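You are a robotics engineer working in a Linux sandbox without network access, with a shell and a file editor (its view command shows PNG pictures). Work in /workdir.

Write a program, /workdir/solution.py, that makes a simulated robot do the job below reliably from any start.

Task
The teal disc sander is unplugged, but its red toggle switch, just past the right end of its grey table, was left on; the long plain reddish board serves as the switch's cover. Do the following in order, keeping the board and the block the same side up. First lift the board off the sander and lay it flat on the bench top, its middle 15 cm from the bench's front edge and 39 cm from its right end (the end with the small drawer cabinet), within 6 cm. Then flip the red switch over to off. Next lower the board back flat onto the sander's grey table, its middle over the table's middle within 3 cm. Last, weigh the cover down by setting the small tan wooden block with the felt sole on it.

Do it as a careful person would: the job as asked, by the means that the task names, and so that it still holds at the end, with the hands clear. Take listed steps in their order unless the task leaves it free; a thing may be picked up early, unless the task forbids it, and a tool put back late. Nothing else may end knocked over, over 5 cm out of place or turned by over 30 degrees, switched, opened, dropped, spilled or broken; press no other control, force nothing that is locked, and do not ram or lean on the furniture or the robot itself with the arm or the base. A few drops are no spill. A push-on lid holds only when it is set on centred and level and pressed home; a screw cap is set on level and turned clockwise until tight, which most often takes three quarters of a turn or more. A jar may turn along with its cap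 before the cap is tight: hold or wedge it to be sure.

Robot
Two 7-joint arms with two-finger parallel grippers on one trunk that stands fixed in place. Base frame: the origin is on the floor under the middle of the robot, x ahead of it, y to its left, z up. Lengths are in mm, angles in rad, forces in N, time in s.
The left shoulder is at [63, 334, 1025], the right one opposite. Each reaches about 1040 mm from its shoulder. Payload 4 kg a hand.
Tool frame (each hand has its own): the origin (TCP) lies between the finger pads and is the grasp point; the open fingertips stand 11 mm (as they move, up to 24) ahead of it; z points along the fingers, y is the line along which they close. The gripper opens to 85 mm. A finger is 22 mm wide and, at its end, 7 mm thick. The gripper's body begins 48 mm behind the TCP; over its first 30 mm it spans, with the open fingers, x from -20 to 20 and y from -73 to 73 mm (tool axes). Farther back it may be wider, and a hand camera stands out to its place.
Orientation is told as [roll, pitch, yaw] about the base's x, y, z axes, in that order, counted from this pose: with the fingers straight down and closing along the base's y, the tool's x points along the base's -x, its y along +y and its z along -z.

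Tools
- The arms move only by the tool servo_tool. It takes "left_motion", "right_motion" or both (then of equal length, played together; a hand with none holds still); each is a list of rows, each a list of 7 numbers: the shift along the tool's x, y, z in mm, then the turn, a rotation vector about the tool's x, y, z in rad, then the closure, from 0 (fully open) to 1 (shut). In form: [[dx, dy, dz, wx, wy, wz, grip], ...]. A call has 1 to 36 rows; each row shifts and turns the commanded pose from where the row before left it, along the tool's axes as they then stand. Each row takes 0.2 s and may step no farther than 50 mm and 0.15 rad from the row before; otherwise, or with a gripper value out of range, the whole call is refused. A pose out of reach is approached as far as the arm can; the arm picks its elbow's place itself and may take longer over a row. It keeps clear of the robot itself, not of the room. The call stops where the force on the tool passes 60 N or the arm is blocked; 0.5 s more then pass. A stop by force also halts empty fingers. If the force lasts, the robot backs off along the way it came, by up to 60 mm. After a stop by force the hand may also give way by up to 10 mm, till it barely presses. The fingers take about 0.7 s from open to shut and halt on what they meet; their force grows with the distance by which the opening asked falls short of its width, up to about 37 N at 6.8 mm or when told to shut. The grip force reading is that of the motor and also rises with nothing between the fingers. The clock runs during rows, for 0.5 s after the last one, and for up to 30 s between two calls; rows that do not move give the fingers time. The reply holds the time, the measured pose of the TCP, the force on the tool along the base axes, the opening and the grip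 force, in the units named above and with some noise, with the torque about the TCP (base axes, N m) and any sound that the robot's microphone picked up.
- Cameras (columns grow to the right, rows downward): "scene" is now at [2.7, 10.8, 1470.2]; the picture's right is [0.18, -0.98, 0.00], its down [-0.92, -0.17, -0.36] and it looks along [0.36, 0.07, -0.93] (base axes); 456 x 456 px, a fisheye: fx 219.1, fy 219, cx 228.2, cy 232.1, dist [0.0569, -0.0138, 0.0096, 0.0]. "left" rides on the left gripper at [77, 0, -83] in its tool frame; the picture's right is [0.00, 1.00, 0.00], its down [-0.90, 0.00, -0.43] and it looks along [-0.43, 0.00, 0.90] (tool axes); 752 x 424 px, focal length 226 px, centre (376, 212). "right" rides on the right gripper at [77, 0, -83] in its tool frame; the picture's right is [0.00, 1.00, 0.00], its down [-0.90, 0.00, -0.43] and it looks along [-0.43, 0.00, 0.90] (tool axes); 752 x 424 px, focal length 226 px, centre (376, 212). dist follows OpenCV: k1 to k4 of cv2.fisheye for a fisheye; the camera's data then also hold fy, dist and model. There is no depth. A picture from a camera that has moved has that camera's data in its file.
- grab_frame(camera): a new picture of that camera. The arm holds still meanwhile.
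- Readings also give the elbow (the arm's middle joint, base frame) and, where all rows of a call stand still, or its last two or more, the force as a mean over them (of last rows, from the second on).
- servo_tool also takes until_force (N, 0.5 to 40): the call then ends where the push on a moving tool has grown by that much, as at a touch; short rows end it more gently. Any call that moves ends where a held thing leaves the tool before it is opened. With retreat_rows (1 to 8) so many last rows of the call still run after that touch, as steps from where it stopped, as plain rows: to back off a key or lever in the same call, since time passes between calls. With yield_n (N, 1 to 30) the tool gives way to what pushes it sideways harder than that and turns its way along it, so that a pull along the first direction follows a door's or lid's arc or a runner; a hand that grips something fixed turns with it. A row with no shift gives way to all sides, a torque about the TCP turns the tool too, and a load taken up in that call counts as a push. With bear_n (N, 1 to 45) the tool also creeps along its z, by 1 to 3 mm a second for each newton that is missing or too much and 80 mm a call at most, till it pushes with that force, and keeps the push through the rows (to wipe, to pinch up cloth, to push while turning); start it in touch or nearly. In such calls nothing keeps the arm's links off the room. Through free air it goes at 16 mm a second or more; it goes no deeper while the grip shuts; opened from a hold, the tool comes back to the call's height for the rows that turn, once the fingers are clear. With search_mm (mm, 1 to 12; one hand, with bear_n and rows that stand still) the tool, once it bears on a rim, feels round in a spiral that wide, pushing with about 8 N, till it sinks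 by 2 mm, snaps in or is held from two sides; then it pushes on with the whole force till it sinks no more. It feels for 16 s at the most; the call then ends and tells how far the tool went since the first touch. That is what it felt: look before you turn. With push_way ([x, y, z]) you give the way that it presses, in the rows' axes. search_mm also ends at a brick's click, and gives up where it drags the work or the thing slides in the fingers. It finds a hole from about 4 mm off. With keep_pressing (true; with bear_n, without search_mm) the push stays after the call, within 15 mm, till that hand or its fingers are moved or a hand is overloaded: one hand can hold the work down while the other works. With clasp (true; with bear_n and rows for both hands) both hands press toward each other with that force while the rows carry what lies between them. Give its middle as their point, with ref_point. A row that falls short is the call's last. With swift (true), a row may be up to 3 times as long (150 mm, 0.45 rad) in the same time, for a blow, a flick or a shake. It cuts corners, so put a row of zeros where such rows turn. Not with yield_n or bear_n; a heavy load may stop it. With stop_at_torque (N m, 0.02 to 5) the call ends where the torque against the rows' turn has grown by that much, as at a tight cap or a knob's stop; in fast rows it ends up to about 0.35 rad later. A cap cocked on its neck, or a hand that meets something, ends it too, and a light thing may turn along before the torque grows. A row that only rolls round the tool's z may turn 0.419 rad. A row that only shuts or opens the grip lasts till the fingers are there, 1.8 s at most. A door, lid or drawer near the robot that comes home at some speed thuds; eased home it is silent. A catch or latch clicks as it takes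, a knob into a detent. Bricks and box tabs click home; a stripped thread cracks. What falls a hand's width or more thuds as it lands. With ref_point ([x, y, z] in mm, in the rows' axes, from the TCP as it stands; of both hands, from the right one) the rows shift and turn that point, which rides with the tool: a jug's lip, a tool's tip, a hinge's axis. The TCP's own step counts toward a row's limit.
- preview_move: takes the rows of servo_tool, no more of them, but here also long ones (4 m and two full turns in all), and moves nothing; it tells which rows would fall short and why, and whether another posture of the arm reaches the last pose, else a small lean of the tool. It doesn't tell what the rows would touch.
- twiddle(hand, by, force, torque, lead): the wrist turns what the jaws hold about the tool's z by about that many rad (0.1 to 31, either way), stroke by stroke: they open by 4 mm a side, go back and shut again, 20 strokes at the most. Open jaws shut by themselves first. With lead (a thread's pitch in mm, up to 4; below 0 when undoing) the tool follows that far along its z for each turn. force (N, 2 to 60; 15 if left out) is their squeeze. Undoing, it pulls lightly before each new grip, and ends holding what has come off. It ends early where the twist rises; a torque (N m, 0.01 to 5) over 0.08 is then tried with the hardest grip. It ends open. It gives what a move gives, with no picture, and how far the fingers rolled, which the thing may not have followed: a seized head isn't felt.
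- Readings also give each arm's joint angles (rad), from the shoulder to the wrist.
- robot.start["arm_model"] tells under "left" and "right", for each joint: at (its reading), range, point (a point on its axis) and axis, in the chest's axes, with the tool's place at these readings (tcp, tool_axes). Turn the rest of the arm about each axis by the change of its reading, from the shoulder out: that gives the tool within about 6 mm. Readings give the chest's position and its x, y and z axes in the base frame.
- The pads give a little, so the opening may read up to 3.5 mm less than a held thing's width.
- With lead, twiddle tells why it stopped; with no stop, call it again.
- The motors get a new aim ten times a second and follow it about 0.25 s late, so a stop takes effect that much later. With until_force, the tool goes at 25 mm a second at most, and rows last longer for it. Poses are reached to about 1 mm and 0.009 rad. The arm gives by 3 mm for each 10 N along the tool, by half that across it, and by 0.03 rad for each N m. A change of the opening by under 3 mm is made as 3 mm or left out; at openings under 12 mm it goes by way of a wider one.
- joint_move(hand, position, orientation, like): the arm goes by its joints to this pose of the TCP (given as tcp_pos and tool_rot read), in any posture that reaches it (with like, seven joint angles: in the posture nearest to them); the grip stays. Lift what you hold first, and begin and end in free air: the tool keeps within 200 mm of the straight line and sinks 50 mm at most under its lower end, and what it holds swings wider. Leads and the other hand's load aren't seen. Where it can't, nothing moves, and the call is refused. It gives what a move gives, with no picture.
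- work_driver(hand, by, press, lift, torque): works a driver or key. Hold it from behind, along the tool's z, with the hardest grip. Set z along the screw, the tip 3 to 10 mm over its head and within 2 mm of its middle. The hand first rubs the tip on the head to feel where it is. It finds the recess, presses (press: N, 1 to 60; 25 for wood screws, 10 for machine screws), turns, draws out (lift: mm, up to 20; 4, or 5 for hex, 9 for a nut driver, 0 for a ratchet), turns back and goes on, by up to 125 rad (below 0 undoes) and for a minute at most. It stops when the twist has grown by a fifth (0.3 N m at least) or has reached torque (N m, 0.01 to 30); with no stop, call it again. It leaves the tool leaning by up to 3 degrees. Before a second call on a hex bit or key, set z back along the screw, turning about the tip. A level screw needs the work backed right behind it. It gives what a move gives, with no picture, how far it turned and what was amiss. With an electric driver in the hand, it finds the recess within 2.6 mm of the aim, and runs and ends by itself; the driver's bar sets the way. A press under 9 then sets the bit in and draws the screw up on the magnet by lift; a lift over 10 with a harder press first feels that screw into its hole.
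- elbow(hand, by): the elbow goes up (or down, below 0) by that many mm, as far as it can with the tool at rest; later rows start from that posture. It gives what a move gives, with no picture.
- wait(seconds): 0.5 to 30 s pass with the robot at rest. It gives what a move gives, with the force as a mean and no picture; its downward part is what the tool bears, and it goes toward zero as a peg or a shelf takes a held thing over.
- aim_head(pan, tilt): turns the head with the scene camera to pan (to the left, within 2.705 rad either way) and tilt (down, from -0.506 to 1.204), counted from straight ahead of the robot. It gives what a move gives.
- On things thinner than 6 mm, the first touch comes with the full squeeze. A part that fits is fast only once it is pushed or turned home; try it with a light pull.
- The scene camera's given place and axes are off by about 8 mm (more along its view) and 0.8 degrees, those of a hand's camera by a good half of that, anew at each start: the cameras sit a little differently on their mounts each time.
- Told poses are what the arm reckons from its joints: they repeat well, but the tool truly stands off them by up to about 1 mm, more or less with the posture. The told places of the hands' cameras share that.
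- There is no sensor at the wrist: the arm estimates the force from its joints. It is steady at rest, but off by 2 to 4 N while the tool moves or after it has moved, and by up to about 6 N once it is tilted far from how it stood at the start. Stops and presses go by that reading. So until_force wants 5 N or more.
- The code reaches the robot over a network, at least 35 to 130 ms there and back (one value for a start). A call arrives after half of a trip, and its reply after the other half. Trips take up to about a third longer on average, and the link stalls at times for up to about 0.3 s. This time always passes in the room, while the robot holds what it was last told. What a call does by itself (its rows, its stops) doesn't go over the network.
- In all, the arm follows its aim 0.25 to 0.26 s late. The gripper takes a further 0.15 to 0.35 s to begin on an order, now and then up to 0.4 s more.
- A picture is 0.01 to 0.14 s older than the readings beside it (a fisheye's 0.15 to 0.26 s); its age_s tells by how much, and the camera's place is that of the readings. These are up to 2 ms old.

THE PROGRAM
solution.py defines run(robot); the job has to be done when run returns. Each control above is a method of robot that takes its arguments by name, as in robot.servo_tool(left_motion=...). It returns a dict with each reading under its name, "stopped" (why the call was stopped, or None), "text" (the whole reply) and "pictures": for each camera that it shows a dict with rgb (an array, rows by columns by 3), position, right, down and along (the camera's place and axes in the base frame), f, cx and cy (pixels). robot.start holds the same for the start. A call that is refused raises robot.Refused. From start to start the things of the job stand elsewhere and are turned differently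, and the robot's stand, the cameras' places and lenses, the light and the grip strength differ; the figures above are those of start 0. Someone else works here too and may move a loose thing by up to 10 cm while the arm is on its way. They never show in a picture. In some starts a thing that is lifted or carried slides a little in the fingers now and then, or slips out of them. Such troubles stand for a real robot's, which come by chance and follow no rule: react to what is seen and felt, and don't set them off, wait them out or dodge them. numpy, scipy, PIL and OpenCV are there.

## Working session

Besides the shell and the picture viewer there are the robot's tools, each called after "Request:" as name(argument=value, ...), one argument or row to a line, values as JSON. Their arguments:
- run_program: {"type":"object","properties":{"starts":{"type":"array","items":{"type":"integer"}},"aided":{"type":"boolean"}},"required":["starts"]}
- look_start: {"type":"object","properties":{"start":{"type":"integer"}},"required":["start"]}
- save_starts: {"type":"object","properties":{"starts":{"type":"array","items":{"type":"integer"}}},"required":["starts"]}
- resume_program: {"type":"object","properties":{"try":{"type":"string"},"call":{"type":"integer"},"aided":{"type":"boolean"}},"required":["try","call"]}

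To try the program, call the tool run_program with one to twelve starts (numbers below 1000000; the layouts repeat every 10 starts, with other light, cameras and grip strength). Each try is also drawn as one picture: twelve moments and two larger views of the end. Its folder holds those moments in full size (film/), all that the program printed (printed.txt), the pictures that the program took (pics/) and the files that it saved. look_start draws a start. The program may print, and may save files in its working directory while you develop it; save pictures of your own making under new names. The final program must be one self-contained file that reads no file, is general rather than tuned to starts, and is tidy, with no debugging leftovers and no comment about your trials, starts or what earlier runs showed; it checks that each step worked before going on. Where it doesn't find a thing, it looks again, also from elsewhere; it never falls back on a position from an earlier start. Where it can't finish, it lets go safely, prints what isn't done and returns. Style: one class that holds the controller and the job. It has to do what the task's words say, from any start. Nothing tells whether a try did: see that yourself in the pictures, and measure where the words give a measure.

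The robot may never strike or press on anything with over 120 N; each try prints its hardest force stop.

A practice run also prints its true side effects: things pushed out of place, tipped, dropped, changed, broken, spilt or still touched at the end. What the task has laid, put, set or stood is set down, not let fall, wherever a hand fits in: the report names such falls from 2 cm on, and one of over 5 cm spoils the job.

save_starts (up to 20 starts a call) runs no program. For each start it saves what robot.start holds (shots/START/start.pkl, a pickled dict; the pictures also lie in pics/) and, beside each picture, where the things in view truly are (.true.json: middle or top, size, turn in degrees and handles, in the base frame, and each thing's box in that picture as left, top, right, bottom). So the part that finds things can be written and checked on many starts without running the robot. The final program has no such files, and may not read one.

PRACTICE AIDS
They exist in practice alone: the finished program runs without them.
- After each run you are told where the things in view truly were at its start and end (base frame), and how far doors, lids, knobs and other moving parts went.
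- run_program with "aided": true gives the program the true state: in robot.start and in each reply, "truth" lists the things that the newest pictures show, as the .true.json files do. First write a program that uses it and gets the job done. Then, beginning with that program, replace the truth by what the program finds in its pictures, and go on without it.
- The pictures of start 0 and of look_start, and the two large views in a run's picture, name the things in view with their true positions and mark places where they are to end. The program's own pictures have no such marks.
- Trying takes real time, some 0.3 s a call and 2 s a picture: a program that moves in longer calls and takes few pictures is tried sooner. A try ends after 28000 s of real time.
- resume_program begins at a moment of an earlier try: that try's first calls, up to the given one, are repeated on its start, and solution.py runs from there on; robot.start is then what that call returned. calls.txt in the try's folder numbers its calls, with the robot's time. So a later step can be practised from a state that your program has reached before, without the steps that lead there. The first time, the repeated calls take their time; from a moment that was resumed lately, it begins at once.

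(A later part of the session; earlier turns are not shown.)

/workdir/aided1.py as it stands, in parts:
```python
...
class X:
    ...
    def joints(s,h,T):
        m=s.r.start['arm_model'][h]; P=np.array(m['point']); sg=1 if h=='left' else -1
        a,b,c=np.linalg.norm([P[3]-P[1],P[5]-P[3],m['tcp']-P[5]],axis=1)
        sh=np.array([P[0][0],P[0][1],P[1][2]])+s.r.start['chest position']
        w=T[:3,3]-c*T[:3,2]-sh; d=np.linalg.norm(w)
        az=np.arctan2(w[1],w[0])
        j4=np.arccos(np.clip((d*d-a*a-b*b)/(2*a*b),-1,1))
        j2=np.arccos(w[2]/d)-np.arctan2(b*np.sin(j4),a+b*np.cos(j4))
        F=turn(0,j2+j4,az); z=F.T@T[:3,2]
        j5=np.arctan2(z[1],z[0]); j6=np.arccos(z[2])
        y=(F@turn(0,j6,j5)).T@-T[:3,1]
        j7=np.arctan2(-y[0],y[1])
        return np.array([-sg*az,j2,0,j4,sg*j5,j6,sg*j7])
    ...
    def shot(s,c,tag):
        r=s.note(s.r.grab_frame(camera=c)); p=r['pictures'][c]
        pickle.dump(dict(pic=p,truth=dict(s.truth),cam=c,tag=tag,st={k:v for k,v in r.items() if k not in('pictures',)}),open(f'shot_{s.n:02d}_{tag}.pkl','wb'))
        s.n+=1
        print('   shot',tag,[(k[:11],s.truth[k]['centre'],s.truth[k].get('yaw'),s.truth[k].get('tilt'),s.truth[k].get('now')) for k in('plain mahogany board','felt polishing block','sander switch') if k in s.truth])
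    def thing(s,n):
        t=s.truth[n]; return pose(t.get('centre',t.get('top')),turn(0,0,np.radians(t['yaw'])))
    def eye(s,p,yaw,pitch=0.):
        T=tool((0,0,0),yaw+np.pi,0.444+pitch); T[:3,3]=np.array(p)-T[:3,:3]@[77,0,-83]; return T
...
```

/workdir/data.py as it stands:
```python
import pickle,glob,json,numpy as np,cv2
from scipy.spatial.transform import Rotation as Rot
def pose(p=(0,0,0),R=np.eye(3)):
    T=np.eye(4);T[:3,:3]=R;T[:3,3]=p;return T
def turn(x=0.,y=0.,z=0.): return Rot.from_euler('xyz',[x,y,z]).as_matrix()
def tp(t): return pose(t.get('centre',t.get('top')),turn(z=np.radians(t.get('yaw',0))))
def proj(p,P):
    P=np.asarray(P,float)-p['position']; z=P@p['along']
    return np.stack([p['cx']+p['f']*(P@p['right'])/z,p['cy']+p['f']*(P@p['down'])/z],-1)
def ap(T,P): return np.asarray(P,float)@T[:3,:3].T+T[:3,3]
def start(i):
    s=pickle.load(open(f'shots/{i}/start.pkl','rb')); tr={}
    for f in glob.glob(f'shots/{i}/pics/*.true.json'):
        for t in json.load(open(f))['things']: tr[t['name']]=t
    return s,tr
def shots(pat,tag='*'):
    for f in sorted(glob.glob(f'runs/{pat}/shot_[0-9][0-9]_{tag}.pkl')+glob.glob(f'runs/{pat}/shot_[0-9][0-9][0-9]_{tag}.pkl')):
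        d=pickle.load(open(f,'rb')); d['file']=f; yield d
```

View /workdir/v.png

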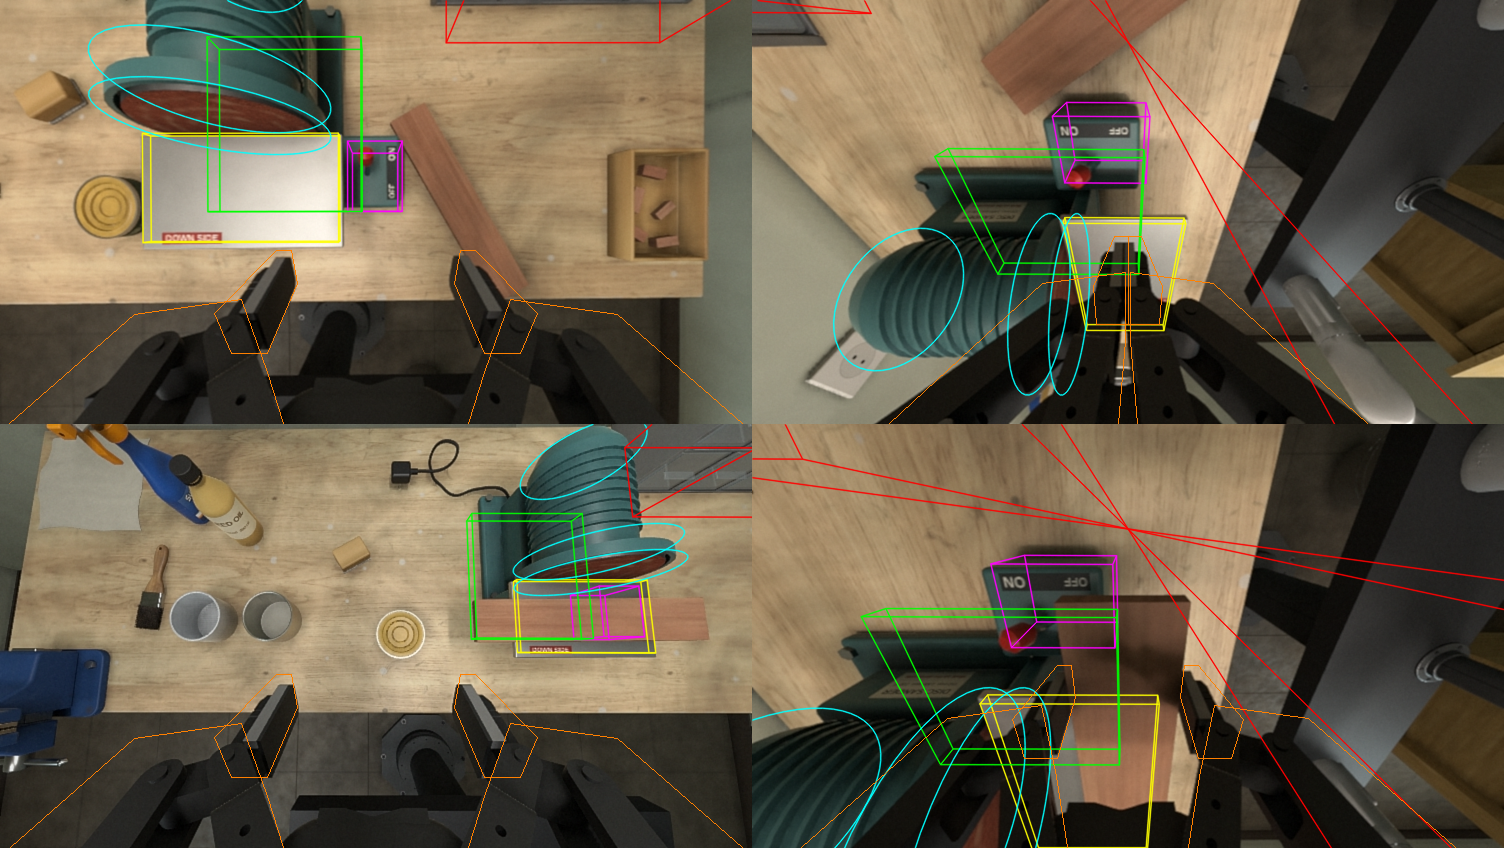

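```bash
cd /workdir; cat > src.py <<'E'
"""Uncover the sander's switch, flip it to off, put the cover back and weigh it down.

Poses are 4 x 4 matrices in the base frame, in mm.  The sander's own frame has its origin in the
middle of the table's top, x toward the disc, y to the left and z up.
"""

import itertools
from types import SimpleNamespace

import cv2
import numpy as np
from numpy.linalg import inv, norm
from scipy import ndimage
from scipy.spatial.transform import Rotation

SIDES = {"left": 1, "right": -1}
TRIES = 7

# The hand: tool axes with the fingers down, the camera's mount and the fingers.
DOWN = np.diag([-1.0, 1.0, -1.0])
CAMERA_AT = (77.0, 0.0, -83.0)
CAMERA_AXES = np.array([[0.0, 1.0, 0.0], [-0.9027, 0.0, -0.4303], [-0.4303, 0.0, 0.9027]]).T
CAMERA_LEAN = 0.445
OPEN = 85.0
TIP_AHEAD = ([0.0, 42.0, 60.0, 72.0, 85.0], [24.0, 22.4, 19.2, 15.7, 11.0])
PAD_OUTLINE = [(11, 50, -6), (11, 50, 11), (11, 42.6, 11), (-11, 42.6, 11), (-11, 42.6, -20)]

# The things: half sizes of the body and of its coloured part, and that part's middle.
BOARD = SimpleNamespace(name="board", half=np.array([30.0, 160.0, 6.0]),
                        shown=np.array([30.0, 160.0, 6.0]), middle=(0.0, 0.0, 0.0))
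BLOCK = SimpleNamespace(name="block", half=np.array([32.5, 22.5, 14.0]),
                        shown=np.array([32.0, 22.0, 11.5]), middle=(0.0, 0.0, 2.0))
TABLE = SimpleNamespace(name="table", half=np.array([53.0, 95.0, 0.0]),
                        shown=np.array([53.0, 95.0, 2.0]), middle=(3.0, 0.0, -2.0))

# The sander in its own frame.  Boxes are corner pairs, drums are (from x, to x, radius).
TABLE_HEIGHT = 130.0
SWITCH_PIVOT = np.array([30.0, -122.0, -70.0])
KNOB_HEIGHT = -38.0
TABLE_BOX = ((-52, -97, -130), (58, 97, -1))
SWITCH_BOX = ((-18, -168, -130), (78, -95, -68))
LEVER_BOX = ((5, -133, -70), (56, -111, -26))
FOOT_BOX = ((-20, -108, -130), (275, 108, -100))
BACK_WALL = ((280, -900, -130), (600, 900, 600))
DRUMS = ((56, 88, 85), (88, 250, 72))
DRUM_AXIS_HEIGHT = 5.0

# The board's place on the bench, from the front edge and from the right end.
ASIDE = (150.0, 390.0)
USUAL_BENCH_HEIGHT = 880.0

# How far a fit may shift and turn a thing, along and about its own axes.
FLAT = (40, 40, 0, 0, 0, 0.3)
FREE = (40, 40, 40, 0.3, 0.3, 0.3)

EDGE_SIDES = np.array([s for s in itertools.product((-1, 0, 1), repeat=3) if s.count(0) == 1])
EDGE_AXES = 1 - np.abs(EDGE_SIDES)


def turn(x=0.0, y=0.0, z=0.0):
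    """Return the rotation about the fixed x, y and z axes, in that order."""
    return Rotation.from_euler("xyz", [x, y, z]).as_matrix()


def pose(at=(0.0, 0.0, 0.0), axes=None):
    matrix = np.eye(4)
    matrix[:3, 3] = at
    if axes is not None:
        matrix[:3, :3] = axes
    return matrix


def moved(poses, points):
    """Return the points (n by 3) carried by one pose, or by each of several."""
    return np.asarray(points, float) @ np.swapaxes(poses[..., :3, :3], -1, -2) + poses[..., None, :3, 3]


def raised(frame, by):
    return pose((0, 0, by)) @ frame


def backed(tool, by):
    return tool @ pose((0, 0, -by))


def heading(frame):
    return np.arctan2(frame[1, 0], frame[0, 0])


def apart(one, other):
    """Return the distance and the angle between two poses."""
    angle = Rotation.from_matrix(one[:3, :3].T @ other[:3, :3]).magnitude()
    return norm(one[:3, 3] - other[:3, 3]), angle


def along(way, step, twist):
    """Return poses at most step mm and twist rad apart that lead through the poses of a way."""
    legs = [way[0][None]]
    for begin, end in zip(way, way[1:]):
        distance, angle = apart(begin, end)
        count = max(1, int(np.ceil(max(distance / step, angle / twist))))
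        share = np.arange(1, count + 1)[:, None] / count
        spin = Rotation.from_matrix(begin[:3, :3].T @ end[:3, :3]).as_rotvec()
        leg = np.tile(np.eye(4), (count, 1, 1))
        leg[:, :3, :3] = begin[:3, :3] @ Rotation.from_rotvec(share * spin).as_matrix()
        leg[:, :3, 3] = begin[:3, 3] + share * (end[:3, 3] - begin[:3, 3])
        legs.append(leg)
    return np.concatenate(legs)


def box_edges(half, count):
    """Return points along the twelve edges of a box round the origin."""
    shares = np.linspace(-1, 1, count)[:, None, None]
    return ((EDGE_SIDES + shares * EDGE_AXES) * half).reshape(-1, 3)


def outside_box(points, low, high):
    """Return how far points lie outside a box; below zero they are inside."""
    beyond = np.maximum(np.asarray(low) - points, points - np.asarray(high))
    return norm(np.maximum(beyond, 0), axis=-1) + np.minimum(beyond.max(axis=-1), 0)


def tip_ahead(opening):
    return np.interp(opening, *TIP_AHEAD)


def finger_parts(opening):
    """Return the corners of the pads and of their links in the tool frame."""
    gap, tip = opening / 2, tip_ahead(opening)
    pad = ((gap, tip), (gap + 7.5, tip), (gap + 14, tip - 38), (gap, tip - 38))
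    link = ((gap, tip - 40), (gap + 30, tip - 46), (62 + opening / 8, -85), (5, -80))
    return [np.array([(x, side * y, z) for x in (-width, width) for y, z in outline])
            for side in (-1, 1) for outline, width in ((pad, 11), (link, 20))]


def hand_points(opening):
    """Return points on the fingers, the camera and the wrist in the tool frame."""
    points = [np.linspace(part[i], part[j], 4) for part in finger_parts(opening)
              for i, j in ((0, 1), (1, 2), (4, 5), (5, 6), (1, 5), (2, 6))]
    points.append(box_edges(np.array([22.0, 24.0, 20.0]), 3) + (84, 0, -94))
    angles = np.linspace(0, 2 * np.pi, 12, endpoint=False)
    for z, radius in ((-78, 42), (-115, 48), (-160, 50), (-220, 50), (-310, 55)):
        points.append(np.c_[radius * np.cos(angles), radius * np.sin(angles), np.full(12, z)])
    return np.unique(np.concatenate(points).round(1), axis=0)


def opened(mask, size):
    """Return a mask without its specks and lines."""
    kernel = cv2.getStructuringElement(cv2.MORPH_ELLIPSE, (size, size))
    return cv2.morphologyEx(mask.astype(np.uint8), cv2.MORPH_OPEN, kernel).astype(bool)


class SanderJob:
    """The controller of both arms and the job that it does."""

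    def __init__(self, robot):
        self.robot = robot
        self.state = robot.start
        self.opening = dict.fromkeys(SIDES, OPEN)
        self.hand = None
        self.bench_tint = {}
        self.brightest = {}
        self.mount_error = {hand: np.zeros(3) for hand in SIDES}
        self.bench_height = USUAL_BENCH_HEIGHT
        self.corner = None
        self.sander = None
        self.seen = {}
        self.set_down_gently = set()
        self.failed_grips = []
        self.block_home = None
        self.holding = False
        self.arms = {}
        for hand, model in robot.start["arm_model"].items():
            joint = np.array(model["point"])
            shoulder = np.array([*joint[0, :2], joint[1, 2]]) + robot.start["chest position"]
            links = norm([joint[3] - joint[1], joint[5] - joint[3], model["tcp"] - joint[5]], axis=1)
            limits = np.array(model["range"])
            limits[[3, 5], 0] = 0.2
            self.arms[hand] = SimpleNamespace(shoulder=shoulder, links=links, limits=limits)

    # ----------------------------------------------------------------- pictures

    def look(self):
        picture = self.robot.grab_frame(camera=self.hand)["pictures"][self.hand]
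        return self.develop(self.hand, picture)

    def develop(self, hand, picture):
        """Return a view: the camera's pose and the picture's colours relative to the bench top's."""
        logs = np.log(cv2.GaussianBlur(picture["rgb"].astype(np.float32), (0, 0), 1.1) + 4)
        red, yellow, light = logs[..., 0] - logs[..., 1], logs[..., 1] - logs[..., 2], logs[..., 1]
        light = light - np.percentile(light, 90)
        view = SimpleNamespace(f=picture["f"], centre=np.array([picture["cx"], picture["cy"]]) - 0.5,
                               light=light, masks={}, rims={})
        tint = self.find_bench_tint(hand, np.stack([red, yellow], axis=-1)[light > -0.6][::5])
        view.red, view.yellow = red - tint[0], yellow - tint[1]
        opening = self.state[f"{hand}_grip_width"]
        if opening > OPEN - 1.5:
            self.brightest[hand] = np.maximum(self.brightest.get(hand, light), light)
            self.mount_error[hand] = self.find_mount_error(view, self.brightest[hand])
        error = pose(self.mount_error[hand])
        axes = np.c_[picture["right"], picture["down"], picture["along"]]
        view.eye = pose(picture["position"], Rotation.from_matrix(axes).as_matrix()) @ error

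        mount = inv(pose(CAMERA_AT, CAMERA_AXES) @ error)
        blind = np.ones(light.shape, np.uint8)
        blind[1:-1, 1:-1] = 0
        for part in finger_parts(opening) + [box_edges(np.array([22.0, 36.0, 10.0]), 2) + (0, 0, -66)]:
            outline = cv2.convexHull(self.pixels(view, moved(mount, part)).astype(np.int32))
            cv2.fillConvexPoly(blind, outline, 1)
        view.blind = cv2.dilate(blind, np.ones((9, 9), np.uint8)).astype(bool)
        return view

    def find_bench_tint(self, hand, tints):
        """Return the bench top's colour in this camera: the most common of the warm, bright ones."""
        tint = self.bench_tint.get(hand)
        if tint is None:
            bins = np.arange(-0.3, 0.9, 0.02)
            weights = np.exp(3 * np.clip(tints.sum(axis=1), -1, 1))
            counts = np.histogram2d(*tints.T, bins=(bins, bins), weights=weights)[0]
            peak = np.unravel_index(ndimage.gaussian_filter(counts, 1).argmax(), counts.shape)
            tint = bins[list(peak)] + 0.01
        for _ in range(3):
            alike = tints[norm(tints - tint, axis=1) < 0.07]
            if len(alike) > 1000:
                tint = np.median(alike, axis=0)
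        self.bench_tint[hand] = tint
        return tint

    def find_mount_error(self, view, brightest):
        """Return how far the camera sits off its mount, from where the open finger pads show."""
        mount = inv(pose(CAMERA_AT, CAMERA_AXES))
        points, outward = [], []
        for side in (-1, 1):
            corners = moved(mount, np.multiply(PAD_OUTLINE, (1, side, 1)))
            for begin, end in zip(corners, corners[1:]):
                run = np.diff(self.pixels(view, np.array([begin, end])), axis=0)[0]
                points.extend(np.linspace(begin, end, 8)[1:-1])
                outward.extend([side * np.array([-run[1], run[0]]) / norm(run)] * 6)
        error = np.zeros(3)
        for span, count in ((8.0, 17), (1.0, 9)):
            tried = error + np.array(list(itertools.product(np.linspace(-span, span, count), repeat=3)))
            spots = self.pixels(view, np.array(points) - tried[:, None])
            contrast = (self.sample(brightest, spots + np.array(outward))
                        - self.sample(brightest, spots - np.array(outward)))
            error = tried[np.tanh(2 * contrast).sum(axis=1).argmax()]
        return error

    @staticmethod
    def pixels(view, points):
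        """Return where points in the camera's frame show in the picture."""
        return view.centre + view.f * points[..., :2] / np.maximum(points[..., 2:], 1.0)

    @staticmethod
    def sample(image, spots, beyond=0.0):
        where = [spots[..., 1], spots[..., 0]]
        return ndimage.map_coordinates(np.asarray(image, np.float32), where, order=1, cval=beyond)

    @staticmethod
    def rays(view, spots):
        return np.c_[(spots - view.centre) / view.f, np.ones(len(spots))]

    def on_plane(self, view, spots, height):
        """Return the points at a height that the pixels show."""
        rays = self.rays(view, spots) @ view.eye[:3, :3].T
        rays[:, 2] = np.minimum(rays[:, 2], -0.01)
        return view.eye[:3, 3] + rays * (height - view.eye[2, 3]) / rays[:, 2:]

    def mask(self, view, name):
        """Return the pixels that have the colour of the named thing."""
        if name not in view.masks:
            red, yellow, light = view.red, view.yellow, view.light
            if name == "bench":
                mask = (np.hypot(red / 0.09, yellow / 0.12) < 1) & (light > -1.1)
            elif name == "board":
                mask = (red > 0.095) & (red < 0.32) & (np.abs(yellow) < 0.14) & (light > -2.0)
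            elif name == "table":
                mask = (np.hypot(red + 0.13, yellow + 0.24) < 0.14) & (light > -1.2)
            elif name == "teal":
                mask = (red < -0.36) & (np.abs(yellow + 0.25) < 0.15) & (light > -2.0)
            elif name == "knob":
                mask = (red > 0.62) & (light > -2.6)
            else:
                bare = ((np.hypot(red, yellow) < 0.06) & (light > -1.1)).astype(np.float32)
                bench = cv2.blur(bare * (red + yellow), (91, 91)) / (cv2.blur(bare, (91, 91)) + 0.02)
                mask = ((red + yellow - bench > 0.07) & (red > 0) & (red < 0.14)
                        & (yellow > 0.3 * red) & (yellow < 0.3) & (light > -1.8))
            view.masks[name] = opened(mask, 3 if name == "knob" else 5)
        return view.masks[name]

    def rim(self, view, name):
        """Return the pixels on the outlines of a colour, save where the fingers cut them."""
        if name not in view.rims:
            solid = ndimage.binary_fill_holes(self.mask(view, name))
            edge = solid & ~ndimage.binary_erosion(solid) & ~view.blind
            view.rims[name] = SimpleNamespace(spots=np.argwhere(edge)[:, ::-1].astype(float),
                                              distance=ndimage.distance_transform_edt(~edge))
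        return view.rims[name]

    # ----------------------------------------------------------- finding things

    @staticmethod
    def silhouette(view, thing, frame):
        """Return the edges that bound a thing in a view, and their lines for rays, in pixels."""
        local = inv(view.eye) @ frame @ pose(thing.middle)
        bounding = (EDGE_SIDES * inv(local)[:3, 3] > thing.shown).sum(axis=1) == 1
        middles = moved(local, EDGE_SIDES[bounding] * thing.shown)
        spans = (EDGE_AXES[bounding] * thing.shown) @ local[:3, :3].T
        lines = np.cross(middles, spans)
        lines *= (-view.f * np.sign(lines @ local[:3, 3]) / (norm(lines[:, :2], axis=1) + 1e-9))[:, None]
        return middles, spans, lines

    def fit(self, views, thing, guess, freedom, slack=12.0):
        """Return the pose, about slack mm from a guess at most, whose outline best fits the views."""
        directions = np.diag(freedom)[np.nonzero(freedom)]
        scales = [view.f / norm(view.eye[:3, 3] - guess[:3, 3]) for view in views]

        def placed(amounts):
            change = amounts @ directions
            return guess @ pose(change[:3], cv2.Rodrigues(change[3:])[0])

        def gaps(amounts, rays):
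            frame = placed(amounts)
            return [(ray @ self.silhouette(view, thing, frame)[2].T).max(axis=1, initial=-1e3) + 0.5
                    for view, ray in zip(views, rays)]

        amounts = np.zeros(len(directions))
        rays = [self.rays(view, self.rim(view, thing.name).spots) for view in views]
        rays = [ray[np.abs(gap) < 2.5 * slack * scale + 6]
                for ray, gap, scale in zip(rays, gaps(amounts, rays), scales)]
        for reach in np.geomspace(slack, 1.0, 12):
            gate = np.concatenate([np.full(len(ray), 2 + reach * scale) for ray, scale in zip(rays, scales)])
            gap = np.concatenate(gaps(amounts, rays))
            slopes = np.array([np.concatenate(gaps(amounts + nudge, rays)) - gap
                               for nudge in 1e-3 * np.eye(len(amounts))]) / 1e-3
            weighted = slopes * np.clip(1 - (gap / gate) ** 2, 0, None) ** 2
            stiffness = weighted @ slopes.T + 30 * np.eye(len(amounts))
            amounts = amounts - np.linalg.solve(stiffness, weighted @ gap + 30 * amounts)
        return placed(amounts)

    def support(self, views, thing, frame):
        """Return the share of a thing's outline, as far as it is in sight, that the views bear out."""
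        hits = sighted = 0.0
        for view in views:
            middles, spans, _ = self.silhouette(view, thing, frame)
            points = middles[:, None] + np.linspace(-0.95, 0.95, 20)[:, None] * spans[:, None]
            spots = self.pixels(view, points)
            lengths = norm(np.gradient(spots, axis=1), axis=-1)
            weights = lengths * (self.sample(view.blind, spots, 1.0) < 0.5) * (points[..., 2] > 20)
            close = 1.5 + 1.2 * view.f / np.maximum(points[..., 2], 20)
            hits += (weights * (self.sample(self.rim(view, thing.name).distance, spots, 99) < close)).sum()
            sighted += weights.sum()
        return hits / max(sighted, 80.0 * len(views))

    def search(self, view, name, half, height, round_about, radius, yaws, hidden=None):
        """Return the likeliest poses of a level rectangle of a colour, in a square round a point."""
        cell = 5.0 if half[1] > 100 else 3.0
        steps = np.arange(-radius, radius, cell)
        x, y = np.meshgrid(round_about[0] + steps, round_about[1] + steps)
        points = np.stack([x, y, np.full_like(x, height)], axis=-1)
        votes = np.where(self.mask(view, name), 1.0, -1.0)
        votes[view.blind if hidden is None else view.blind | hidden] = 0
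        votes = self.sample(votes, self.pixels(view, moved(inv(view.eye), points)))
        size = int(norm(half[:2]) / cell) + 5
        x, y = np.meshgrid(*[np.arange(-size, size + 1) * cell] * 2)
        scores = []
        for yaw in yaws:
            cos, sin = np.cos(yaw), np.sin(yaw)
            beyond = np.maximum(np.abs(x * cos + y * sin) - half[0], np.abs(y * cos - x * sin) - half[1])
            inside, ring = beyond < 0, (beyond > cell) & (beyond < 4 * cell)
            kernel = inside / inside.sum() - 0.7 * ring / ring.sum()
            scores.append(cv2.filter2D(votes, -1, kernel, borderType=cv2.BORDER_CONSTANT))
        best, which = np.max(scores, axis=0), np.argmax(scores, axis=0)
        peaks = np.argwhere((best == ndimage.maximum_filter(best, 15)) & (best > 0.3))
        peaks = sorted(map(tuple, peaks), key=lambda peak: -best[peak])[:3]
        return [pose(points[peak], turn(z=yaws[which[peak]])) for peak in peaks]

    def bench_edges(self, view):
        """Return the bench's direction from front to back, and its outline's points in those axes."""
        labels, count = ndimage.label(self.mask(view, "bench"))
        if count == 0:
            return None, np.empty((0, 2))
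        top = labels == 1 + np.bincount(labels.ravel())[1:].argmax()
        top = ndimage.binary_fill_holes(top)
        edge = top & ~ndimage.binary_erosion(top) & ~view.blind
        points = self.on_plane(view, np.argwhere(edge)[:, ::-1], self.bench_height)[:, :2]
        points = points[norm(points - view.eye[:2, 3], axis=1) < 900]
        if len(points) < 200:
            return None, points

        def straightness(yaw):
            depths = points @ (np.cos(yaw), np.sin(yaw))
            counts = np.histogram(depths, np.arange(-1500, 1500, 2))[0].astype(float)
            return ndimage.gaussian_filter1d(counts, 1).max()

        yaw = max(np.arange(-1.3, 1.3, 0.003), key=straightness)
        return yaw, points @ turn(z=yaw)[:2, :2]

    def find_corner(self, view):
        """Return the pose of the bench's front right corner, or None."""
        yaw, points = self.bench_edges(view)
        if yaw is None:
            return None

        def first_line(values, least):
            values = np.sort(values)
            crowd = np.searchsorted(values, values + 8) - np.arange(len(values))
            if not np.any(crowd >= least):
                return None
            first = values[np.argmax(crowd >= least)]
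            return np.median(values[(values >= first) & (values < first + 14)])

        front = first_line(points[:, 0], 120)
        right = first_line(points[:, 1], 35)
        if front is None or right is None or np.sum(points[:, 1] < right - 25) > 25:
            return None
        return pose(axes=turn(z=yaw)) @ pose((front, right, self.bench_height))

    def spot_sander(self, view):
        """Return the sander's rough pose and the size of its teal body in a view, or None."""
        yaw, _ = self.bench_edges(view)
        teal = np.argwhere(self.mask(view, "teal") & ~view.blind)[:, ::-1]
        if yaw is None or len(teal) < 600:
            return None
        body = np.median(self.on_plane(view, teal, self.bench_height + TABLE_HEIGHT), axis=0)
        return pose(body, turn(z=yaw)) @ pose((-120, 0, 0)), len(teal)

    def find_table(self, view, yaw):
        """Return the pose of the sander's table near where it is thought to be, or None."""
        height = self.bench_height + TABLE_HEIGHT
        guesses = self.search(view, "table", TABLE.shown, height, self.sander[:2, 3], 260, [yaw],
                              hidden=self.mask(view, "board"))
        fits = [self.fit([view], TABLE, guess @ pose((-TABLE.middle[0], 0, 0)), (20, 20, 0, 0, 0, 0), 5)
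                for guess in guesses]
        fits = [fit for fit in fits if self.support([view], TABLE, fit) > 0.3
                and self.shows(view, "teal", moved(fit, box_edges(np.array([30, 20, 0]), 3) + (140, 0, 65)))]
        return max(fits, key=lambda fit: self.support([view], TABLE, fit), default=None)

    def shows(self, view, name, points):
        """Tell whether most of the points have a colour in a view."""
        return self.sample(self.mask(view, name), self.pixels(view, moved(inv(view.eye), points))).mean() > 0.5

    def find_knob(self, view):
        """Return the switch's red knob in the sander's frame, or None."""
        labels, count = ndimage.label(self.mask(view, "knob") & ~view.blind)
        blobs = [np.argwhere(labels == label)[:, ::-1] for label in range(1, count + 1)]
        for blob in sorted(blobs, key=len, reverse=True):
            middle = self.on_plane(view, blob.mean(axis=0)[None], self.sander[2, 3] + KNOB_HEIGHT)
            knob = moved(inv(self.sander), middle)[0]
            if len(blob) > 20 and np.all(np.abs(knob - SWITCH_PIVOT)[:2] < (28, 12)):
                return knob
        return None
E
cat > t1.py <<'E'
from data import *
import src as S, time
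from types import SimpleNamespace as NS
np.set_printoptions(precision=1,suppress=True,linewidth=200)
inv=np.linalg.inv
W={'sw_hi':0,'sw_hover':0,'sw_done':0,'gripped':60,'lifted':60,'low':60,'gripped2':60,'lifted2':60,'low2':60,'blk_gripped':45,'blk_low':45,'blk_hover':72,'blk_done':72}
def d3(T,G):
    D=inv(T)@G; y=S.heading(D); y=(y+np.pi/2)%np.pi-np.pi/2
    return np.r_[D[:3,3],np.degrees(y),np.degrees(np.arccos(min(1,abs(D[2,2]))))]
for run in ('004_start7','005_start0','005_start1','005_start3','005_start17'):
    s,_=start(int(run.split('start')[1])); J=S.SanderJob(NS(start=s)); J.state=dict(s)
    for h in S.SIDES: J.develop(h,s['pictures'][h]); print(run,h,'start mount',J.mount_error[h],J.bench_tint[h]*100)
    for d in shots(run):
        h=d['cam']; tag=d['tag']
        if h=='scene' or tag not in('park','over','hover','atgrip','near','blk_far','blk_near','blk_hover','over2'): continue
        J.state[h+'_grip_width']=W.get(tag,85.2); v=J.develop(h,d['pic']); t=d['truth']; T=tp(t['sander table'])
        o=f'  {tag:9s}{h[0]} {J.mount_error[h]}'
        if tag=='park':
            r=J.spot_sander(v); o+=' rough '+(str(d3(T,r[0]))+str(r[1]) if r else 'None')
        if tag in('over','near'):
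            c=J.find_corner(v); o+=' corner '+(str(d3(T,c)[[0,1,3]]) if c is not None else 'None')
            J.sander=T@pose((40,-30,0)); f=J.find_table(v,S.heading(c if c is not None else T)); o+=' table '+(str(d3(T,f)[:2])+'%.2f'%J.support([v],S.TABLE,f) if f is not None else 'None')
            J.sander=T; o+=' knob '+str(J.find_knob(v))
        if tag in('over','hover','atgrip'):
            B=tp(t['plain mahogany board']); f=J.fit([v],S.BOARD,B@pose((3,4,0)),S.FREE); g=J.fit([v],S.BOARD,B@pose((3,4,0)),S.FLAT); o+=f' board {d3(B,f)} {d3(B,g)[[0,1,3]]} %.2f'%J.support([v],S.BOARD,g)
        if tag[:3]=='blk':
            B=tp(t['felt polishing block']); gs=J.search(v,'block',S.BLOCK.shown,900,(T@[0,300,0,1]),450,np.arange(0,np.pi,np.pi/12))
            for g in gs:
                g[2,3]=894; g=J.fit([v],S.BLOCK,g,S.FLAT,6); o+=f' blk {d3(B,g)[[0,1,3]]} %.2f'%J.support([v],S.BLOCK,g)
        print(o)
E
time python3 t1.py
```

```text
004_start7 left start mount [-0.8  1.2  5.2] [13.  28.9]
004_start7 right start mount [-6.5 -1.8  6.2] [13.8 27.5]
  park     l [-0.5  2.   6.2] rough [44.8 31.   0.   0.6  0. ]6621
  park     r [-6.5 -1.5  6. ] rough [72.  -6.9  0.   0.5  0. ]4342
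  over     r [-6.8 -1.5  5.8] corner [-161.6 -654.     0.3] table [-3.4 -2.9]0.34 knob None board [ 6.3  1.9 -0.8  0.8  4. ] [5.8 5.8 0. ] 0.91
  hover    r [-6.8 -1.5  5.8] board [ 4.1 -2.7  1.   0.2  0.8] [ 4.1 -2.7  0.3] 0.95
  atgrip   r [-6.8 -1.5  5.8] board [ 4.3 -3.2  4.1 -0.1  1.6] [ 3.8 -2.9  0.1] 1.00
  over2    r [-6.8 -1.5  5.8]
  near     r [-6.8 -1.8  5.8] corner [-159.3 -656.1    0.3] table None knob [  51.3 -118.7  -38. ]
  blk_far  l [-0.5  3.5  6.2] blk [146.9   2.8  44.1] 0.68 blk [ 25.9 444.9 -65.4] 0.58 blk [ 1.2 -1.5  2.3] 0.99
  blk_near l [-0.5  3.5  6.2] blk [-0.6  0.3 -0. ] 1.00 blk [  70.9 -109.2   58. ] 0.00 blk [-131.7  -14.4   73. ] 0.00
  blk_hoverl [-0.5  3.5  6.2] blk [-2.1  1.2  0.3] 0.98 blk [-22.7 124.4 -60.6] 0.26 blk [-62.3 -79.   43. ] 0.00
005_start0 left start mount [ 0.8 -5.  -1.2] [11.9 23.7]
005_start0 right start mount [ 1.5 -2.8 -1. ] [15.9 26.6]
  park     l [ 0.8 -4.8 -0.8] rough [46.8 16.1  0.   0.6  0. ]9095
  park     r [ 1.8 -1.5 -3. ] rough [74.6 16.3  0.   0.5  0. ]5586
  over     r [ 1.5 -2.5 -2. ] corner [-155.4 -649.     0.6] table [2.3 2.1]0.43 knob [  46.2 -121.   -38. ] board [  1.2  -1.5 -12.1   0.6   4.1] [1.3 0.8 0.4] 0.65
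  hover    r [ 1.8 -1.8 -2.8] board [-0.8  2.  -7.2  0.6  1.8] [-0.7  0.8  1.1] 0.78
  atgrip   r [ 2.  -3.2 -3.5] board [-1.1  2.7 -5.6  0.6  0.8] [-2.9  1.4  0.8] 0.60
  over2    r [ 2.  -3.2 -3.5]
  near     r [ 2.  -3.2 -3.2] corner None table None knob [  46.5 -122.1  -38. ]
  blk_far  l [ 0.2 -5.5 -3.2] blk [0.4 0.6 1.5] 0.98 blk [  14.4 -187.4   62.4] 0.58 blk [-199.3  247.4  -84.1] 0.47
  blk_near l [ 0.2 -5.2 -3. ] blk [1.  0.9 0.2] 1.00 blk [-260.1  221.2  -50.1] 0.60 blk [-271.2  236.4  -58.2] 0.71
  blk_hoverl [ 0.2 -5.2 -3. ] blk [2.3 0.2 0.2] 1.00 blk [-23.7  74.9 -15. ] 0.00 blk [-23.3 -74.3  15. ] 0.00
005_start1 left start mount [ 1.  -1.5 -4. ] [12.7 28.8]
005_start1 right start mount [ 1.  -4.8  5. ] [10.9 28.2]
  park     l [ 1.2 -1.  -4.5] rough None
  park     r [-2.  -6.8 -7.5] rough [71.7 -2.1  0.   0.1  0. ]10667
  over     r [-1.8 -7.  -7. ] corner [-160.9 -653.9   -0.3] table [1.4 9.4]0.34 knob None board [9.  0.2 2.3 0.2 1.8] [ 9.5  0.6 -0.1] 0.91
  hover    r [-1.8 -7.2 -7. ] board [ 4.7 -4.2  3.3 -0.5  2.2] [ 4.4 -4.2 -0.4] 1.00
  atgrip   r [-1.8 -7.2 -7. ] board [ 4.5 -4.5  3.6 -0.6  1.2] [ 4.4 -4.2 -0.6] 1.00
  over2    r [-1.8 -7.2 -7. ]
  near     r [ 0.8 -5.   0.5] corner [-159.5 -647.1   -0.1] table None knob [  48.4 -123.   -38. ]
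  blk_far  r [ 0.8 -5.   0.5] blk [-6.1  1.1 -1.1] 0.99 blk [ 65.2 158.3 -19.2] 0.71 blk [-210.4 -213.3  -45. ] 0.48
  blk_near r [ 0.8 -5.   0.2] blk [-3.  -0.3 -0.4] 1.00 blk [-36.9 128.6  46. ] 0.00 blk [135.2  -8.4  61. ] 0.00
  blk_hoverr [ 0.8 -5.   0.2] blk [-4.2  1.4 -0.1] 0.93 blk [ 42.1 -65.   19.6] 0.41 blk [40.4 74.8 31. ] 0.00
005_start3 left start mount [ 1.   1.5 -2.8] [ 7.7 24.6]
005_start3 right start mount [ 1.8 -1.8 -4. ] [10.4 25.4]
  park     l [ 3.   0.2 -9. ] rough [74.9  0.7  0.   0.3  0. ]7250
  park     r [1.  3.5 7.5] rough [-234.5 -173.9    0.    -0.4    0. ]1721
  over     l [ 3.   0.2 -9. ] corner [-156.5 -654.1    0.5] table [7.3 7.8]0.42 knob [  50.  -121.8  -38. ] board [ 3.6 -3.  -2.4  0.9  4.9] [3.6 4.7 0.2] 0.93
  hover    l [ 1.   2.2 -2. ] board [ 0.2  0.2 -4.6  0.1  4.3] [ 0.1 -0.4  0.4] 0.98
  atgrip   l [ 1.   2.2 -1.5] board [-0.2  2.9 -3.9  0.2  0.3] [-1.1  2.   0.1] 0.69
  over2    l [ 1.   2.2 -1.5]
  near     l [ 1.   2.2 -1.5] corner [ 298.9 -640.2   -0. ] table None knob None
  blk_far  l [ 0.8  4.  -2.5] blk [-1.6  1.5  0.9] 1.00 blk [153.7   2.7  40.9] 0.60 blk [-196.3  338.3   66.2] 0.41
  blk_near l [ 0.8  4.  -2.5] blk [-0.9  0.6  0.3] 1.00 blk [-326.5  192.5   80.4] 0.45 blk [-97.1 -87.7 -69. ] 0.00
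  blk_hoverl [ 0.8  4.  -2.5] blk [-1.   1.7  0.2] 1.00 blk [-68.7  64.2  46.7] 0.42 blk [ -12.5 -225.3  -26.6] 0.21
005_start17 left start mount [-3.2 -2.8 -3.8] [13.1 26.7]
005_start17 right start mount [-8.  -5.5 -5.8] [15.2 24.4]
  park     l [-3.  -1.8 -2.2] rough [56.3 23.2  0.   0.6  0. ]6512
  park     r [-8.  -5.5 -6. ] rough [72.3 -8.7  0.   0.3  0. ]4582
  over     r [-8.  -5.5 -6. ] corner [-162.2 -652.3   -0.1] table [-3.5  1.8]0.33 knob None board [ 5.  -2.2 -5.5  0.2  3.5] [ 3.5 -2.4 -0.3] 0.93
  hover    r [-8.  -5.5 -5.5] board [ 1.2  1.7 -3.6 -0.4  1.1] [ 1.4  0.5 -0. ] 0.88
  atgrip   r [-8.  -5.5 -5.5] board [ 1.7  3.2 -1.6 -0.5  5. ] [1.1 2.4 0.4] 0.86
  over2    r [-8.  -5.5 -5.5]
  near     r [-8.  -5.5 -5.5] corner [-160.1 -651.     0.3] table None knob [  46.1 -121.9  -38. ]
  blk_far  l [-3. -1. -2.] blk [156.5   8.7 -44.4] 0.60 blk [ 33.3 438.1 -19.7] 0.52 blk [ 37.2 468.8  -0.6] 0.56
  blk_near l [-3. -1. -2.] blk [-0.7  1.  -0.1] 1.00 blk [  67.7 -114.3   58. ] 0.00 blk [-125.6  -21.7   73. ] 0.00
  blk_hoverl [-3. -1. -2.] blk [ 1.   1.  -0.2] 0.99 blk [-36.9 120.8  -9.9] 0.56 blk [-20.  -73.6  28. ] 0.00
real	0m7.148s
user	0m6.356s
sys	0m0.416s
```

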